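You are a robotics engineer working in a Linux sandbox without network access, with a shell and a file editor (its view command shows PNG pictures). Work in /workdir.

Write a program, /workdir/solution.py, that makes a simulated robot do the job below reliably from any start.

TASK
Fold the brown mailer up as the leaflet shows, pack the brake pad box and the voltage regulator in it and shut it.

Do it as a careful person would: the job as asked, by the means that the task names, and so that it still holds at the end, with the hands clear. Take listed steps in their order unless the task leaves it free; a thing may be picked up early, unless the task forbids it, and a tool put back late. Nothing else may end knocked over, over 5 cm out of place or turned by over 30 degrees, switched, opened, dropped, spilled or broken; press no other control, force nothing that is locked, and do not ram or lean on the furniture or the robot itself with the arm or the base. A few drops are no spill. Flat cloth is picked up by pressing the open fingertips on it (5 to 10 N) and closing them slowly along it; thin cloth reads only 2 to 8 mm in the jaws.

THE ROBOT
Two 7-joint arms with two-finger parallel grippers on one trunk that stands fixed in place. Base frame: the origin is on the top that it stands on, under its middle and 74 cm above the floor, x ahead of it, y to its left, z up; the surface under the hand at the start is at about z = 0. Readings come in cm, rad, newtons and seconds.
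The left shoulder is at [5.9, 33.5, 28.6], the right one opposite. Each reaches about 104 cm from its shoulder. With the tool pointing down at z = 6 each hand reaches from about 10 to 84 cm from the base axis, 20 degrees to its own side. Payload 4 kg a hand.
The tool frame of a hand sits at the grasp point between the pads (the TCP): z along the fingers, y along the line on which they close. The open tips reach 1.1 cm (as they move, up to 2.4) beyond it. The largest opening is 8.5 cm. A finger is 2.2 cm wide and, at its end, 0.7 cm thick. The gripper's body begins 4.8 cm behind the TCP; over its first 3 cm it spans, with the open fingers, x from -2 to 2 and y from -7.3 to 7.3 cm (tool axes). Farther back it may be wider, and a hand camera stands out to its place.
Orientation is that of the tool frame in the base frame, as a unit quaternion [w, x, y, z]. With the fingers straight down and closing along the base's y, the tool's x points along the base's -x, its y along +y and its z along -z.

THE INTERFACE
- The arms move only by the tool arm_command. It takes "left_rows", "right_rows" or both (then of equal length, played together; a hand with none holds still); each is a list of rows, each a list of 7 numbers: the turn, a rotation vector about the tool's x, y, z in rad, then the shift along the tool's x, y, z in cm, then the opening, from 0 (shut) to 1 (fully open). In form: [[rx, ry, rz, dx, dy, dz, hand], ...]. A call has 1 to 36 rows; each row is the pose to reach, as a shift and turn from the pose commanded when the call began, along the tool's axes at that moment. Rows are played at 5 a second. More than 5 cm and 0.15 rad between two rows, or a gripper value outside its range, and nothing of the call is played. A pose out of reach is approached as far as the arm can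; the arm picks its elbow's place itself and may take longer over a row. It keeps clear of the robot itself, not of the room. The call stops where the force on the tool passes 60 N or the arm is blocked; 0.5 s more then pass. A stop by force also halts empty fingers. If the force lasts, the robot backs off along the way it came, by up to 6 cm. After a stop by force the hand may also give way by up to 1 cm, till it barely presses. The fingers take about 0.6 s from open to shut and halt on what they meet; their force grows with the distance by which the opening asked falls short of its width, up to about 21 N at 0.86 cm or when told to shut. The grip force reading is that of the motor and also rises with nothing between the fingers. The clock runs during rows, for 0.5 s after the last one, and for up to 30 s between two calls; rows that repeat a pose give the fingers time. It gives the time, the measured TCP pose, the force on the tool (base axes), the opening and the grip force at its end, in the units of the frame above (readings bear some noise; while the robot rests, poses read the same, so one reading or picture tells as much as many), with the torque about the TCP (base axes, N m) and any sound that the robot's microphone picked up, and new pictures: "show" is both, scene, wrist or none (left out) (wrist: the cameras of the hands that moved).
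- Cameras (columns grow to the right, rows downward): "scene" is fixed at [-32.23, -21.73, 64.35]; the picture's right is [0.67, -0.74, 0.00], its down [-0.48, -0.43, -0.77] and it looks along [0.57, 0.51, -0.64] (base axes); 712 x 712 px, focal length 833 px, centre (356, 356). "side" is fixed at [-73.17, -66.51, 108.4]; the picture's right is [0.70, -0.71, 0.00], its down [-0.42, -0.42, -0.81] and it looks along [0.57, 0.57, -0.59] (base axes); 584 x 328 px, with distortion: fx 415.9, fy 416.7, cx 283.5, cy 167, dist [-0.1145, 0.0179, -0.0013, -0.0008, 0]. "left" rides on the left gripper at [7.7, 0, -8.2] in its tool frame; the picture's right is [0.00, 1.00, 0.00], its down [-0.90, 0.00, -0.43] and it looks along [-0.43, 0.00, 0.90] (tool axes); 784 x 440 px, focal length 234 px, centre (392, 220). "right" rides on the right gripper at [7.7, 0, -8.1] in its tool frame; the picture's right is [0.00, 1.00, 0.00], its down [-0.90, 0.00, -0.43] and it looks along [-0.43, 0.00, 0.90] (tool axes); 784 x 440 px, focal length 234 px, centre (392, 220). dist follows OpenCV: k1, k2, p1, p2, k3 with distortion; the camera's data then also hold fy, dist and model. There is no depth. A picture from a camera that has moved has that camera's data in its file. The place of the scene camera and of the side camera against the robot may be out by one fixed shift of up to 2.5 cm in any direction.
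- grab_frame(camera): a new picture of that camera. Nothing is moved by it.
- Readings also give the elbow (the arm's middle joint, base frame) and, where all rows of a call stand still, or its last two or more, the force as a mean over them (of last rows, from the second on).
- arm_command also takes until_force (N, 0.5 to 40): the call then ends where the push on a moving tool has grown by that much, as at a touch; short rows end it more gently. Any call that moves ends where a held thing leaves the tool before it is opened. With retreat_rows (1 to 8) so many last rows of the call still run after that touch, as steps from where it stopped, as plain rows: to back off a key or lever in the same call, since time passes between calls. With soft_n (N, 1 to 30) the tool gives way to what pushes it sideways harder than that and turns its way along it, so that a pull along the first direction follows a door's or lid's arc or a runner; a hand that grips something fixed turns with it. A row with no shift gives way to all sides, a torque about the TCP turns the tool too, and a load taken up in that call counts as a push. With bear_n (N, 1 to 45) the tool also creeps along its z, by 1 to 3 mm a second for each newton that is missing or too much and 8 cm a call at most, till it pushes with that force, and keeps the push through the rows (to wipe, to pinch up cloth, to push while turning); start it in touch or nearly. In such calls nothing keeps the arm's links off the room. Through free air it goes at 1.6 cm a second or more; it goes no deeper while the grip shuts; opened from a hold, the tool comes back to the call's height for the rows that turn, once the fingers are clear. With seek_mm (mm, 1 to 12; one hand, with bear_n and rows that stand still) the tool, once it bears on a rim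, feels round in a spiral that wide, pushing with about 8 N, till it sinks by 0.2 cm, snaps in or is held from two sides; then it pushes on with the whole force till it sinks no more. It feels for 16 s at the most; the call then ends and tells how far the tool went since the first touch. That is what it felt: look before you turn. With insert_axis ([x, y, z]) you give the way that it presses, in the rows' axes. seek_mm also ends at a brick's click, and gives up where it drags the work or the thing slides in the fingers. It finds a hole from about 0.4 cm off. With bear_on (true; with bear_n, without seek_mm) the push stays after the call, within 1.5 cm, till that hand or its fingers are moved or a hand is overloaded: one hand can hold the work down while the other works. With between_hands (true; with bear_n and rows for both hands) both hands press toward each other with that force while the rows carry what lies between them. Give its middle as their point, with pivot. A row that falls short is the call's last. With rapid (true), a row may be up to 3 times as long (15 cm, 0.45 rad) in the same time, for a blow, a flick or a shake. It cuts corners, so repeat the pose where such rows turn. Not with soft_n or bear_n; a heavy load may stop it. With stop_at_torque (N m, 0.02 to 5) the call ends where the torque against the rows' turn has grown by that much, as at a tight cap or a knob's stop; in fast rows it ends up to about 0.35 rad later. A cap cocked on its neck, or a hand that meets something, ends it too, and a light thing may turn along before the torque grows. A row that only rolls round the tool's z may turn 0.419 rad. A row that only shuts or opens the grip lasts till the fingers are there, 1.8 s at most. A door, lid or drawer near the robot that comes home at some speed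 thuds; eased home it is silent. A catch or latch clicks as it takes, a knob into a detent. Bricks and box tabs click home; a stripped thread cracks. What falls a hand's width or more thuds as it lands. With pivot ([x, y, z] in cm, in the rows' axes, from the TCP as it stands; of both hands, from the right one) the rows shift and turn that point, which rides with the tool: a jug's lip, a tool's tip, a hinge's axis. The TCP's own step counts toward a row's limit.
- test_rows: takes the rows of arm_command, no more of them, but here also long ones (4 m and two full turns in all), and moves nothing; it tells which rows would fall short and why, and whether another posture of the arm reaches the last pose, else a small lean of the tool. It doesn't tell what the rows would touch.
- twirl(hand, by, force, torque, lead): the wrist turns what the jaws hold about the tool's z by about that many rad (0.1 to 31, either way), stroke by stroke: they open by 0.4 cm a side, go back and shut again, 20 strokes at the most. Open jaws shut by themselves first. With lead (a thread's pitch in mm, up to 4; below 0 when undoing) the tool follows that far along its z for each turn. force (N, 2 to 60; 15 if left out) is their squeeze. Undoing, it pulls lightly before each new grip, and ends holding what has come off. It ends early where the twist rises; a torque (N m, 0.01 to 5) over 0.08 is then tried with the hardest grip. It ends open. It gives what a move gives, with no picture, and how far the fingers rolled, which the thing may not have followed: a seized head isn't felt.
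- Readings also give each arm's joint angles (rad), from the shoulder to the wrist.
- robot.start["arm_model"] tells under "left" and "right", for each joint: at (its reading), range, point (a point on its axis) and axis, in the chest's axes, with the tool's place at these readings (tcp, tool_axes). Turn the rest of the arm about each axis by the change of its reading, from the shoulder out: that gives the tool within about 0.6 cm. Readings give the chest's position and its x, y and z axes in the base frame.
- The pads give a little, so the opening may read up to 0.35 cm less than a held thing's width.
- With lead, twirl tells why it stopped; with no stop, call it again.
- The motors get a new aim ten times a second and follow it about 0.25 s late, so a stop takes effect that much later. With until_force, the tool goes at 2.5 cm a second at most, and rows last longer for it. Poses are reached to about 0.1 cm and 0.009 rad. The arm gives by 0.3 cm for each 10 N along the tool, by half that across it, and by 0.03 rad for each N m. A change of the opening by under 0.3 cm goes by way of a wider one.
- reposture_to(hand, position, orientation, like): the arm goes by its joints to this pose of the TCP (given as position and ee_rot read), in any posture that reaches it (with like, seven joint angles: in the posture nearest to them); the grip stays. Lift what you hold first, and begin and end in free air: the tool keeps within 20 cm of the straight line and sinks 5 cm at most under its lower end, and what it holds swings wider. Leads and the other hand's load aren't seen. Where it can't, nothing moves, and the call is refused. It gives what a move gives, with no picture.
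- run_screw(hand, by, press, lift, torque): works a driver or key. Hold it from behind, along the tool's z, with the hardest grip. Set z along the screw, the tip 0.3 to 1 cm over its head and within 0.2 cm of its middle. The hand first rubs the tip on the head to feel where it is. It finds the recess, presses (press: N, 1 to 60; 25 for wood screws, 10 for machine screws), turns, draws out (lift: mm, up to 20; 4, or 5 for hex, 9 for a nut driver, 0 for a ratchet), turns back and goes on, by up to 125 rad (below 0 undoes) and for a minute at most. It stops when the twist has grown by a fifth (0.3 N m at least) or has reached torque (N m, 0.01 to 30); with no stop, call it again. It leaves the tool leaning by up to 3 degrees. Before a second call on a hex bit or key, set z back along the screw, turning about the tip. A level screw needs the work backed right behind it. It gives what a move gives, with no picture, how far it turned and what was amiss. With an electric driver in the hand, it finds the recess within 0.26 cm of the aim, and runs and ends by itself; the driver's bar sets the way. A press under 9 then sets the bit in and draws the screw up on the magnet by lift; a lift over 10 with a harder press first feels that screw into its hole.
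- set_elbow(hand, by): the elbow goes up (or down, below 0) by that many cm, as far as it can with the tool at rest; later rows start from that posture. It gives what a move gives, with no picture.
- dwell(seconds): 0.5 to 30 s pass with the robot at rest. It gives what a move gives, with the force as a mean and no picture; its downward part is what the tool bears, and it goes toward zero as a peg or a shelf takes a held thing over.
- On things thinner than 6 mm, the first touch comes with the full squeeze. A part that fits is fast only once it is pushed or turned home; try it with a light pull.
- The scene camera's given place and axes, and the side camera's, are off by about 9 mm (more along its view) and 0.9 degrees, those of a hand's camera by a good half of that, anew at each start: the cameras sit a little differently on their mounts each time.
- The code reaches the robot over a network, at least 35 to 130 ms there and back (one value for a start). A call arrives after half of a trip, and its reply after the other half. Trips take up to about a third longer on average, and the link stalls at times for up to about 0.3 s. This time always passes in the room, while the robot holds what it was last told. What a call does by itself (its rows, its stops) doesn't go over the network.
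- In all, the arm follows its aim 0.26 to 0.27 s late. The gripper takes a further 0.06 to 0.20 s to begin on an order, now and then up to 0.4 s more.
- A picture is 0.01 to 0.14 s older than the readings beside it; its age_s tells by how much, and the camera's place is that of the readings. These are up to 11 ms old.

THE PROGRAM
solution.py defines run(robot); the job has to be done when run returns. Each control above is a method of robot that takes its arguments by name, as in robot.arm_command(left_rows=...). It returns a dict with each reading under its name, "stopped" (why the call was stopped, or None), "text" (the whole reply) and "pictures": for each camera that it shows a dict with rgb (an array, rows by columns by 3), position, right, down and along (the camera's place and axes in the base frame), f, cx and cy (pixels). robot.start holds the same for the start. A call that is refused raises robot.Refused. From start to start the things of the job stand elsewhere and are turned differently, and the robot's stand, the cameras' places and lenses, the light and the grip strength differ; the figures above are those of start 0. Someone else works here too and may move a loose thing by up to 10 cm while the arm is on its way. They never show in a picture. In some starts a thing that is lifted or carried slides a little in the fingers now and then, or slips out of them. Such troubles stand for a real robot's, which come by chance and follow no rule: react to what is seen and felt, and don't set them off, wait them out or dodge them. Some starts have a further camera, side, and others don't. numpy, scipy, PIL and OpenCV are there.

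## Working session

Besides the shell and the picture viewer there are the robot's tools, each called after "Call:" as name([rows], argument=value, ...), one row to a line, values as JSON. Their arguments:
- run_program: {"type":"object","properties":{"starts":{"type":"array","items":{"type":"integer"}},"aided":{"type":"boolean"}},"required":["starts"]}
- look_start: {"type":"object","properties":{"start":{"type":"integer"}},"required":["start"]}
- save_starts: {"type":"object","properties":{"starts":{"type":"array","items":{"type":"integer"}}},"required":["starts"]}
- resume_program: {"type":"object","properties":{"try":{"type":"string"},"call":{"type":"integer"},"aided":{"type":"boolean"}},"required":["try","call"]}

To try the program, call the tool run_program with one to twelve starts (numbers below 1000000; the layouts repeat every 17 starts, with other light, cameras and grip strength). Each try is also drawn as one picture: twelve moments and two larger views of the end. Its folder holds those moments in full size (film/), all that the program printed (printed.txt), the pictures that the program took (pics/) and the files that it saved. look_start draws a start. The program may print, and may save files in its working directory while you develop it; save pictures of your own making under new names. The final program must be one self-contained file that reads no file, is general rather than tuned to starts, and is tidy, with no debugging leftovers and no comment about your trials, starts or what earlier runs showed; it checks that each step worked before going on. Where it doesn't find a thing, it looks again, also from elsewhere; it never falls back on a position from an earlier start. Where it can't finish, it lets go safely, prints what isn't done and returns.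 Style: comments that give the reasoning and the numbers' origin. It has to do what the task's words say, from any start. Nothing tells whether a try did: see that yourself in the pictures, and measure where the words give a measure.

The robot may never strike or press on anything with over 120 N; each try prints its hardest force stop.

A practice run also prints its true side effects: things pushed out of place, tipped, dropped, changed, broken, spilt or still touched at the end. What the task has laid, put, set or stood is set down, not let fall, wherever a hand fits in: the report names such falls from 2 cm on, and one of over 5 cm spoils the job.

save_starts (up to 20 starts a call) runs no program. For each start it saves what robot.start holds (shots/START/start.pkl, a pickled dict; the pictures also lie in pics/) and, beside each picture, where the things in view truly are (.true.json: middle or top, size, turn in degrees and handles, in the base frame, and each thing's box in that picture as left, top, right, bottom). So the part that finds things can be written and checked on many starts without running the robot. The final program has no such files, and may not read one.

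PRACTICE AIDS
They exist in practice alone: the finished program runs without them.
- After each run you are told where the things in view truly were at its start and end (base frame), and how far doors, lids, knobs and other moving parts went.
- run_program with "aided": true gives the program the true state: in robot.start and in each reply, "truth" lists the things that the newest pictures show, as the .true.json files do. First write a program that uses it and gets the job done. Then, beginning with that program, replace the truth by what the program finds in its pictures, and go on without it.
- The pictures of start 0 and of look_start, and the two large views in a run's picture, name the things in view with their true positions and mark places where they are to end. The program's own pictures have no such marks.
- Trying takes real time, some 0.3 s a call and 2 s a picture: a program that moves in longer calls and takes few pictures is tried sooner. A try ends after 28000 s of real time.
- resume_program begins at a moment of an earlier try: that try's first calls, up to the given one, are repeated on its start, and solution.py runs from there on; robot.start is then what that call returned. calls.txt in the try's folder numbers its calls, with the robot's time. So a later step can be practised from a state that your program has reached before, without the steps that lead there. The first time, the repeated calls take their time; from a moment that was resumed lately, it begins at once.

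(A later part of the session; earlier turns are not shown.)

```bash
cd /workdir/dev && wc -l *.py && cat B && cat L
```

```text
   350 core.py
   229 core_v1.py
   140 dbg.py
    35 dbg_v1.py
    13 dv.py
   114 e1.py
    18 e2.py
    16 e3.py
    34 e4.py
     9 ed.py
    17 lay.py
    53 lib0.py
     9 m1.py
    17 m2.py
    79 mock.py
   209 paths.py
   141 places.py
   337 sight.py
   708 steps.py
   324 steps_v1.py
   593 steps_v2.py
    16 t1.py
    10 t10.py
     7 t11.py
     5 t2.py
     4 t3.py
    10 t4.py
     8 t5.py
    23 t6.py
    10 t7.py
    11 t8.py
     7 t9.py
    15 vt.py
    11 x1.py
     1 x2.py
  3583 total
#!/usr/bin/env python3
# B [o] [from=RUN:CALL] [upto=text] : build ../solution.py with the development hooks
import sys,glob,base64,py_compile
d='/workdir/dev/'; s=''.join(open(d+f+'.py').read() for f in ('core','sight','paths','places','steps','dbg'))
for a in sys.argv[1:]:
    if a=='o': s+='OVERRIDE=True\n'
    elif a.startswith('upto='): s+=f'UPTO={a[5:]!r}\n'
    elif a.startswith('from='):
        r,c=a[5:].split(':'); s+=f"FROM={base64.b64encode(__import__('zlib').compress(open(f'/workdir/runs/{r}/step{int(c):04d}.pkl','rb').read()))!r}\n"
    else: s+=open(d+a).read()
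open('/workdir/solution.py','w').write(s); py_compile.compile('/workdir/solution.py',doraise=True)
#!/usr/bin/env python3
# L [RUN[_startN]] [a:b] : summary of the logs, or all lines of calls a..b
import sys,glob,re
a=sys.argv[1:]; last=sorted(glob.glob('/workdir/runs/*'))[-1].split('/')[-1][:3]
run=a.pop(0) if a and ':' not in a[0] else last
if run.startswith('s'): run=last+'_start'+run[1:]
for d in sorted(glob.glob(f'/workdir/runs/{run}') or glob.glob(f'/workdir/runs/{run}_*')):
    L=[re.sub(r' \| ?$','',re.sub(' +',' ',l.rstrip())) for l in open(d+'/log.txt')]; print('==',d[14:])
    if a:
        lo,hi=map(int,a[0].split(':')); n=0
        for l in L:
            m=re.match(r'(STEP)? (\d+) ',l); n=int(m[2]) if m else n
            if lo<=n<=hi and not re.match(r' \d+ (park|travel|views_from|approach):[^|]*w[\d.]+ *$',l): print(l[:230])
        continue
    E=[(max(abs(float(m[3])),abs(float(m[4])),abs(float(m[5]))/6),m[1]) for l in L for m in [re.match(r' (\d+) LOOK q(\[.*\]).* ERR (\S+) (\S+) (\S+)',l)] if m]
    Q=[(max(eval(m[2])),m[1]) for l in L for m in [re.match(r' (\d+) LOOK q(\[.*?\])',l)] if m]
    print(' steps',*[l.split()[1] for l in L if l.startswith('STEP')],'| worst looks',[(round(e,2),c) for e,c in sorted(E)[-3:]],sorted(Q)[:3])
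    for i,l in enumerate(L):
        if l.startswith(('PRINT','Traceback','REPOSTURE')) or 'Error' in l or 'out of reach' in l or 'leant' in l or 'maile [' in l or 'STOP' in l and 'left the tool' not in l: print(l[:230])
```

```bash
cd /workdir/dev && cat core.py
```

```text
import re
from collections import namedtuple
from contextlib import suppress
from dataclasses import dataclass, replace
from functools import partial
from itertools import pairwise, product

import cv2
import numpy as np
from scipy import ndimage
from scipy.spatial.distance import cdist
from scipy.spatial.transform import Rotation as Rot

HANDS = ("left", "right")
OTHER = {"left": "right", "right": "left"}
EX, EY, EZ = np.eye(3)
rad = np.radians


def vec(*v):
    return np.array(v, float)


def unit(v):
    return np.asarray(v, float) / np.linalg.norm(v)


def turn(axis, degrees):
    return Rot.from_rotvec(np.asarray(axis, float) * rad(degrees)).as_matrix()


def rotvec(R):
    return Rot.from_matrix(R).as_rotvec()


def sin(degrees):
    return np.sin(rad(degrees))


def cos(degrees):
    return np.cos(rad(degrees))


def down(camera_side):
    """Tool axes with the fingers straight down and the hand camera on the given side."""
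    x = unit(camera_side)
    return np.column_stack([x, np.cross(-EZ, x), -EZ])


OPEN = 8.5
FINGER = 1.1
WRIST = 31
GIVE = 0.055
CRUISE = 24
REST = {"left": vec(34, 48, 32), "right": vec(33, -10, 32)}


def tip_length(gap):
    return np.sqrt(5.715 ** 2 - (gap / 2 - 0.62) ** 2) - 3.29


class Pose:
    def __init__(self, p, R, gap):
        self.p, self.R, self.gap = np.asarray(p, float), R, gap

    def moved(self, shift=0, gap=None):
        return Pose(self.p + shift, self.R, self.gap if gap is None else gap)

    def distance(self, other):
        return np.linalg.norm(self.p - other.p) + 5 * np.linalg.norm(self.R - other.R)

    def back(self, by):
        """Drawn back along the fingers."""
        return self.moved(-by * self.R[:, 2])

    def lifted(self, height=CRUISE):
        return self.moved(EZ * max(0, height - self.p[2]))


def tip_at(point, R, gap, offset=(0, 0, 0)):
    """Pose that has the point `offset` from the middle between the fingertips at `point`."""
    return Pose(np.asarray(point, float) - offset - R[:, 2] * tip_length(gap), R, gap)


class Place:
    def __init__(self, x, y, yaw):
        self.x, self.y, self.yaw = x, y, yaw
        self.o, self.R = vec(x, y, 0), turn(EZ, yaw)

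    def __call__(self, a):
        if isinstance(a, Pose):
            return Pose(self.o + self.R @ a.p, self.R @ a.R, a.gap)
        if isinstance(a, (list, tuple)):
            return [self(b) for b in a]
        return self.o + np.asarray(a, float) @ self.R.T

    def local(self, a):
        if isinstance(a, Pose):
            return Pose(self.R.T @ (a.p - self.o), self.R.T @ a.R, a.gap)
        return (np.asarray(a, float) - self.o) @ self.R

    def distance(self, other):
        """A degree counts as 0.2 cm, its arc at the mailer's corners."""
        return np.linalg.norm(self.o - other.o) + 0.2 * abs(self.yaw - other.yaw)

    def towards(self, other, share):
        return Place(*(self.o + share * (other.o - self.o))[:2], self.yaw + share * (other.yaw - self.yaw))


def between(start, poses, step=4.0, twist=0.14):
    out = []
    for end in poses:
        v = rotvec(start.R.T @ end.R)
        n = int(np.ceil(max(1, np.linalg.norm(end.p - start.p) / step, np.linalg.norm(v) / twist,
                            abs(end.gap - start.gap) / min(2.5, 2 * step))))
        for t in np.arange(1, n + 1) / n:
            out.append(Pose(start.p + t * (end.p - start.p), start.R @ Rot.from_rotvec(t * v).as_matrix(),
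                            start.gap + t * (end.gap - start.gap)))
        start = end
    return out


class Arm:
    def __init__(self, model, chest):
        self.at, self.limits = np.array(model["at"]), np.array(model["range"])
        self.points = np.array(model["point"]) + chest
        self.axes = np.array([unit(a) for a in model["axis"]])
        self.tcp = np.array(model["tcp"]) + chest
        self.tool = Rot.from_matrix(np.array(model["tool_axes"]).T).as_matrix()
        self.K = np.array([np.cross(np.eye(3), a) for a in self.axes])

    def reach(self, poses, shifts=np.zeros((1, 3))):
        """For each of the shifts, how far the wrist stays within 24.5 to 73 cm of the shoulder, the elbow's range."""
        spans = cdist(self.points[1] - shifts, np.reshape([pose.back(WRIST).p for pose in poses], (-1, 3)))
        return np.minimum(spans - 24.5, 73 - spans).min(1, initial=20)

    def forward(self, q):
        """q: (n, 7)"""
        n = len(q)
        R, t = np.tile(np.eye(3), (n, 1, 1)), np.zeros((n, 3))
        points, axes = np.empty((n, 7, 3)), np.empty((n, 7, 3))
        for j, K in enumerate(self.K):
            points[:, j], axes[:, j] = R @ self.points[j] + t, R @ self.axes[j]
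            a = (q[:, j] - self.at[j])[:, None, None]
            R = R @ (np.eye(3) + np.sin(a) * K + (1 - np.cos(a)) * (K @ K))
            t = points[:, j] - R @ self.points[j]
        return R @ self.tcp + t, R @ self.tool, points, axes

    def solve(self, q, p, R, rounds):
        lo, hi = self.limits.T
        for _ in range(rounds):
            at, axes_now, points, axes = self.forward(q)
            miss = np.hstack([(p - at) / 30, rotvec(R @ axes_now.transpose(0, 2, 1))])
            J = np.concatenate([np.cross(axes, at[:, None] - points) / 30, axes], 2).transpose(0, 2, 1)
            inverse = J.transpose(0, 2, 1) @ np.linalg.inv(J @ J.transpose(0, 2, 1) + 1e-4 * np.eye(6))
            wish = 0.3 * (np.maximum(0, lo + 0.4 - q) - np.maximum(0, q - hi + 0.4))
            wish[:, 2] -= 0.05 * q[:, 2]
            dq = (inverse @ (miss[..., None] - J @ wish[..., None]))[..., 0] + wish
            q = np.clip(q + dq / np.maximum(1, np.abs(dq).max(1, keepdims=True) / 0.4), lo, hi)
        return q, np.linalg.norm(miss, axis=1)

    def postures(self, poses, q=None):
        """Joint paths along the poses, from `q` or several windings of the wrist, with their room to the limits."""
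        path = [poses[0]] + between(poses[0], poses[1:], 3.0, 0.15)
        if q is None:
            w = path[0].back(WRIST).p - self.points[1]
            q1 = np.arctan2(w[1], w[0]) * self.axes[0, 2]
            q = [[q1, 0.5, 0, 1.9, a, b, c] for a in (-1.8, 0, 1.8) for b in (-0.7, 0.7) for c in (-2.2, 0, 2.2)]
            q, miss = self.solve(np.array(q), path[0].p, path[0].R, 40)
        track, room = [], np.full(len(q), 1.0)
        for pose in path:
            q, miss = self.solve(q, pose.p, pose.R, 4)
            gap = np.minimum(q - self.limits[:, 0], self.limits[:, 1] - q) * [1, 1, 1, 3, 1, 1, 1]
            room = np.minimum(room, gap.min(1) - 20 * miss)
            track.append(q)
        return np.array(track).transpose(1, 0, 2), room


def chain(a, b, radius, n):
    """Balls (x, y, z, r) along a line."""
    return np.column_stack([np.linspace(a, b, n), np.full(n, radius)])


def hand_balls(pose):
    """The gripper, its cameras and the wrist as balls."""
    half, tip = pose.gap / 2, tip_length(pose.gap)
    knuckle = (5.4 + 0.26 * half, -6 - 0.26 * half)
    quarter = np.vstack([chain((0.7, half + 0.4, tip - 0.4), (0.7, half + 0.8, tip - 3.4), 0.42, 6),
                         chain((0.7, half + 2.3, tip - 4), (0.7, *knuckle), 0.85, 6),
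                         chain((1.2, half + 0.8, tip - 4.8), (1.2, 1.3, -7.5), 0.75, 5),
                         chain((0.7, *knuckle), (0.7, 3.2, -8), 0.85, 3)])
    balls = np.vstack([quarter * [x, y, 1, 1] for x in (1, -1) for y in (1, -1)]
                      + [chain((6, -3, -15.4), (6, 3, -15.4), 2.0, 4), chain((-4, 0, -8.8), (-4, 0, -11.2), 1.6, 3),
                         chain((4, 0, -11.5), (8.6, 0, -9.4), 1.9, 3), chain((0, 0, -11), (0, 0, -27), 3.9, 8),
                         [(0, 0, -WRIST, 4.7)]])
    return np.column_stack([balls[:, :3] @ pose.R.T + pose.p, balls[:, 3]])


# The robot's fixed parts: the arms' two feet, and the mast with its foot and bracket.
TRUNK = np.vstack([chain((6, 33.3, 2), (6, 33.3, 29), 4.7, 12), chain((6, -33.3, 2), (6, -33.3, 29), 4.7, 12),
                   chain((0, 0, 3), (0, 0, 9), 5.5, 3), chain((-8, 0, 14), (3.5, 0, 14), 3.5, 6),
                   chain((-3, 0, 16), (-17, 0, 75), 2.6, 40)])


class Trouble(Exception):
    """A step did not go as planned."""


def require(condition, otherwise):
    if not condition:
        raise Trouble(otherwise)


class Robot:
    """Moves the hands along poses in the base frame; `aim` is the pose that each hand was last told."""

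    def __init__(self, robot):
        self.io, self.now = robot, robot.start
        self.arm = {h: Arm(robot.start["arm_model"][h], robot.start["chest position"]) for h in HANDS}
        self.aim = {h: self.pose(h) for h in HANDS}
        self.rest = REST
        self.clicks = 0

    def pose(self, hand):
        w, x, y, z = self.now[hand + "_ee_rot"]
        return Pose(self.now[hand + "_position"], Rot.from_quat([x, y, z, w]).as_matrix(),
                    float(np.clip(self.now[hand + "_gripper_width"], 0, OPEN)))

    def joints(self, hand):
        return np.array(self.now[hand + "_joint angles"])

    def force(self, hand):
        return np.array(self.now.get(hand + "_mean force", self.now[hand + "_ft_force"]))

    def balls(self, hand):
        """The whole arm as it stands."""
        joints = self.arm[hand].forward(self.joints(hand)[None])[2][0]
        return np.vstack([hand_balls(self.pose(hand)), chain(joints[1], joints[3], 6, 14),
                          chain(joints[3], joints[5], 5, 12)])

    def rows(self, hand, path):
        a = self.aim[hand]
        return [[*map(float, rotvec(a.R.T @ b.R)), *map(float, a.R.T @ (b.p - a.p)),
                 float(np.clip(b.gap / OPEN, 0, 1))] for b in path]

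    def play(self, paths, **options):
        """One call. Gives the number of rows that were begun."""
        self.now = self.io.arm_command(**{h + "_rows": self.rows(h, p) for h, p in paths.items()}, **options)
        self.clicks += "click" in str(self.now.get("heard"))
        stopped = self.now["stopped"]
        row = re.search(r"row (\d+)", stopped or "")
        for hand, path in paths.items():
            begun = min(len(path), int(row.group(1))) if row else len(path)
            got, last = self.pose(hand), path[begun - 1]
            if stopped and "now the measured" in stopped:
                last = got.moved(gap=last.gap)
            elif stopped:
                passed = between(self.aim[hand], path[:begun], 0.03)
                last = min(passed, key=got.distance)
                if np.linalg.norm(last.p - got.p) > 0.3:
                    last = got.moved(gap=last.gap)
            elif "bear_n" in options:
                last = got.moved(gap=last.gap)
            elif np.linalg.norm(last.p - got.p) > 0.25 and np.linalg.norm(self.force(hand)) < 2:
                last = Pose(got.p, last.R, last.gap)
            self.aim[hand] = last
        return begun

    def move_both(self, goals, step=4.0, twist=0.14, holding=False, **options):
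        """Each hand goes through its poses. False if a touch that was asked for ended the move."""
        paths = {h: between(self.aim[h], g, step, twist) for h, g in goals.items()}
        while True:
            n = min(36, max(map(len, paths.values())))
            begun = self.play({h: (p + p[-1:] * n)[:n] for h, p in paths.items()}, **options)
            stopped = self.now["stopped"] or ""
            if "as was asked" in stopped:
                return False
            # Card that slides between the pads as it folds also reads as a lost hold; that is no trouble.
            if stopped and (holding or "left the tool" not in stopped):
                raise Trouble(stopped)
            for hand, path in paths.items():
                if f"{hand} hand out of reach" in self.now["text"] and self.pose(hand).distance(path[:begun][-1]) > 1.5:
                    self.aim[hand] = self.pose(hand).moved(gap=self.aim[hand].gap)
                    raise Trouble(f"the {hand} arm does not reach its pose")
            done = begun - bool(stopped)
            paths = {h: between(self.aim[h], p[done:]) for h, p in paths.items() if p[done:]}
            if not paths:
                return True

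    def move(self, hand, poses, step=4.0, twist=0.14, **options):
        return self.move_both({hand: poses if isinstance(poses, list) else [poses]}, step, twist, **options)

    def shift(self, hand, by, step=4.0, gap=None, **options):
        return self.move(hand, self.aim[hand].moved(by, gap), step, **options)

    def lift(self, hand, by):
        """Rise from a press. The robot's aim lay below the reading by the arm's give, so it is read anew."""
        for _ in range(4):
            self.shift(hand, by * EZ, 1.0)
            if np.linalg.norm(self.force(hand)) < 2.5:
                break
        self.aim[hand] = Pose(self.pose(hand).p, self.aim[hand].R, self.aim[hand].gap)

    def parked(self, hand, a):
        """Poses at the hand's resting place that follow well on `a`: swung round the shoulder, upright or not."""
        was, then = (p - self.arm[hand].points[1] for p in (a.back(WRIST).p, self.rest[hand]))
        swing = turn(EZ, np.degrees(np.arctan2(then[1], then[0]) - np.arctan2(was[1], was[0])))
        upright = Rot.align_vectors([-EZ], [a.R[:, 2]])[0].as_matrix() @ a.R
        return [Pose(self.rest[hand], R, a.gap) for R in (swing @ upright, a.R, swing @ a.R)]

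    def park(self, hand, gap=None):
        a = self.aim[hand]
        if np.linalg.norm(a.p - self.rest[hand]) < 1 and gap in (None, a.gap):
            return
        require(np.linalg.norm(self.aim[OTHER[hand]].p - self.rest[hand]) > 18, "the other hand is in the way")
        ways = [[a.lifted(z), home] for z in (CRUISE, 14) for home in self.parked(hand, a)]
        up, home = max(ways, key=lambda way: min(0.03, self.arm[hand].postures([a] + way, self.joints(hand)[None])[1][0]))
        try:
            self.move(hand, [up, home.moved(gap=gap)])
        except Trouble:
            # The other arm may be in the way upward. Above the mailer's walls the straight way will do.
            if self.now["stopped"] or self.pose(hand).p[2] < 12:
                raise
            self.move(hand, home.moved(gap=gap))

    def ways(self, hand, poses):
        """Ways from the resting place through the poses, the best first: (room to the limits, home, joints there)."""
        found = []
        for home in self.parked(hand, poses[0]):
            track, room = self.arm[hand].postures([home] + poses)
            cost = (-np.minimum(room, 0.35) + 0.01 * np.abs(track[:, 0] - self.joints(hand)).sum(1)
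                    + 0.01 * np.abs(np.diff(track, axis=1)).sum((1, 2)) + 0.1 * np.abs(track[:, :, 2]).max(1))
            best = np.argmin(cost)
            found.append((cost[best], room[best], home, track[best, 0]))
        return [way[1:] for way in sorted(found, key=lambda way: way[0])]

    def travel(self, hand, poses):
        """Go through free air to the first of the poses, in a posture that reaches them all."""
        first, over = poses[0], poses[0].lifted()
        self.park(hand, first.gap)
        for _, home, joints in self.ways(hand, [over] + poses):
            x, y, z, w = Rot.from_matrix(home.R).as_quat()
            try:
                self.now = self.io.reposture_to(hand=hand, position=home.p.tolist(), orientation=[w, x, y, z],
                                                like=joints.tolist())
            except self.io.Refused:
                continue
            self.aim[hand] = self.pose(hand).moved(gap=home.gap) if self.now["stopped"] else home
            break
        self.move(hand, [over, first])
```

```bash
cd /workdir/dev && cat places.py
```

```text
# ---------------------------------------------------------------------------------------------------------------
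# Choosing where on the table to work.

Choice = namedtuple("Choice", "cost place index")


@dataclass
class Stage:
    """A part of the job that is done at one place: the outlines that lie on the table, and the hands' widest poses."""
    outlines: list
    left: list = ()
    right: list = ()
    drawback: float = 0  # against another way of doing it, in cm of detour


def lying(*raised):
    """The outlines of the panels but for those with one of these words in their names."""
    return [panel.corners for name, panel in PANELS.items() if not any(word in name for word in raised)]


def oblong(start, end, half_width):
    return np.array([(start, -half_width, 0), (end, -half_width, 0), (end, half_width, 0), (start, half_width, 0)])


CATCHING = [Stage(lying(), [TUCK_FLAP.edge(0, 3)], [hold, hold.lifted()], 4 * k) for k, hold in enumerate(LID_HOLDS)]
ITEM = oblong(-4.3, 4.3, 2.4)
BACK_UP = lying("tuck", "lid", "wing", "back")
BOX = [oblong(-HALF_X - CARD, HALF_X + CARD, HALF_Y + CARD)]
FRONT = Stage(BACK_UP, [FLOOR_HOLD["left"][0]], [FRONT_FLAP.edge(0, 1, yaw=0), wall_grip(-5.5).lifted()])
SHUTTING = Stage(BOX, lid_work(1)[::4],
                 [tuck_from_side(-1, 62, gap=5.5).back(8), *lid_work(-1)[::4], FORK_WIDE.lifted(), CLOSING[-1]])


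def lifting_stage(dodge):
    return Stage(lying("tuck"), [tuck_from_above(TUCK_FLAP, *a) for a in ((0, 0, 70), (74, 74, 100))],
                 [lifting_hold(20, dodge)])


def doubling_stage(dodge):
    return Stage(BACK_UP, [tuck_from_above(TUCK_FLAP, *a, 104 - 10 * dodge) for a in ((132, 132), (162, 111))],
                 [lifting_hold(33, dodge), presser(128, dodge), presser(184, dodge)], 16 * dodge)


def side_stage(hand, poses):
    work = {hand: poses, OTHER[hand]: [FLOOR_HOLD[OTHER[hand]][0]]}
    return Stage(lying("tuck", "lid", "wing", "back", "front"), work["left"] + [INNER_HOLD[0]],
                 work["right"] + [wall_grip(-5.5).lifted()])


def ear_stage(hand):
    return side_stage(hand, [ear_paths(SIDE[hand], end, -29)[0][1] for end in (1, -1)])


def rolling_stage(hand):
    flap = SIDE_FLAPS[hand]
    return side_stage(hand, [flap.edge(0, 1), *rising_path(flap)[::3], *(astride(SIDE[hand], *a) for a in ROLL[3::4])])


def packing_stage(hand, side, width):
    pose = packing_pose(side, width)
    return Stage(BOX, **{hand: [pose, pose.moved(14 * EZ)]}, drawback=25 * (hand == "left"))


def waiting_stage(hands):
    """An item lies there with room for the open fingers on both sides."""
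    return Stage([oblong(-5, 5, 3.3)], **{hand: [item_grip(OPEN), item_grip(OPEN).lifted(14)] for hand in hands})


def shortfall(margin, needed, wanted):
    """What a lack of margin costs, in cm of detour."""
    return 20 * np.maximum(0, needed - margin) + 4 * np.maximum(0, wanted - margin)


class Site:
    """The surroundings: a map of what lies on the table, and the room that the hands have above it."""
    CELL, VOXEL = 0.25, 2.0
    CORNER = vec(-16, -60, 0)

    def __init__(self, views, stands, own, arms):
        """`own` has the outlines of the job's own things, which don't count as clutter."""
        self.arms = arms
        xs, ys = (self.CORNER[0], 74), (self.CORNER[1], 100)
        self.taken = clutter(views, grid(xs, ys, self.CELL, CARD))
        self.taken = self.taken * (1 - self.paint(own, 1.5))
        # The floor is grey too, so the table is trusted no farther to the left than things are seen to lie on it.
        self.beyond = oblong(*xs, 20) + (np.vstack(own)[:, 1].max() + 21) * EY
        points = np.stack([grid(xs, ys, self.VOXEL, z) for z in np.arange(0, 60, self.VOXEL)], 2)
        # The robot stops its hands about 2 cm short of its own body.
        self.room = np.min([np.linalg.norm(points - ball[:3], axis=-1) - ball[3] - 2 for ball in TRUNK], 0)
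        for stand in stands:
            # A stand-up card is 42 cm wide, 19 deep and 27 high, and leans back by 28 degrees.
            x, y, z = np.moveaxis(stand.local(points), -1, 0)
            self.room = np.minimum(self.room, np.max([z * sin(28) - (x - 1) * cos(28), abs(y) - 22, z - 27], 0))
            self.taken = np.maximum(self.taken, self.paint([stand(oblong(0, 20, 21))], 0.5))

    def paint(self, outlines, border=0, about=None):
        """The outlines, widened by `border`, as a map of the table or of so many cells `about` the origin."""
        image = np.zeros((2 * about + 1,) * 2 if about else self.taken.shape, np.float32)
        for outline in outlines:
            cells = outline / self.CELL + (about or -self.CORNER / self.CELL)
            cells = [np.int32(np.round(cells[:, 1::-1]))]
            cv2.fillPoly(image, cells, 1)
            cv2.polylines(image, cells, True, 1, int(2 * border / self.CELL))
        return image

    def clearance(self, poses, shifts=np.zeros((1, 3))):
        """The least room, for each of the shifts, between a hand at these poses and what stands around."""
        balls = np.vstack([hand_balls(pose) for pose in poses])
        cells = (balls[:, :3] + shifts[:, None] - self.CORNER) / self.VOXEL
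        return (ndimage.map_coordinates(self.room, cells.T, order=1, mode="nearest").T - balls[:, 3]).min(1)

    def item_spot(self, wish, hands, beside, track=(), swing=0):
        """The best place for an item. Clutter would be under the fingers; a flap on its track would only nudge it."""
        taken = 3 * (self.taken + self.paint([*beside, self.beyond], 1)) + 0.3 * self.paint(track)
        return self.best_place(wish, [waiting_stage(hands)], taken + 0.2 * self.paint(track, 2), 12, swing)

    def best_place(self, wish, stages, taken=None, span=30, swing=70):
        """The place nearest to `wish`, within `span` cm sideways and `swing` degrees, where one of the stages lies
        on bare table, within reach and with room for the hands. Gives it with its cost and that stage's index."""
        moves = grid((round(5 - wish.x), 40 - wish.x), (-span, span + 1), 1, 0).reshape(-1, 3)
        spots, taken = wish.o + moves, self.taken if taken is None else taken
        best = Choice(np.inf, wish, 0)
        for (index, stage), angle in product(enumerate(stages), sorted(range(-swing, swing + 1, 5), key=abs)):
            turned = Place(0, 0, wish.yaw + angle)
            shape = sum(self.paint(turned(stage.outlines), border, 120) for border in (0, 0.75))
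            covered = sample(mean_under(taken, shape), (spots - self.CORNER)[:, 1::-1] / self.CELL) * self.CELL ** 2
            # In cm of detour, moving at all counts 16, a degree 0.4, and a square cm of clutter 5, or twice that
            # if it lies under the outline itself.
            cost = np.linalg.norm(moves, axis=1) + 16 * (moves.any(1) | (angle != 0)) + 0.4 * abs(angle)
            cost += 5 * covered + stage.drawback
            for hand in HANDS:
                cost += 2 * shortfall(self.arms[hand].reach(turned(getattr(stage, hand)), spots), 0.7, 1.5)
            hopeful = cost < min(best.cost, cost.min() + 60)
            if hopeful.any():
                room = self.clearance(turned([*stage.left, *stage.right]), spots[hopeful])
                cost = cost[hopeful] + shortfall(room, 0, 1.5)
                if cost.min() < best.cost:
                    best = Choice(cost.min(), Place(*spots[hopeful][cost.argmin(), :2], turned.yaw), index)
        return best
```

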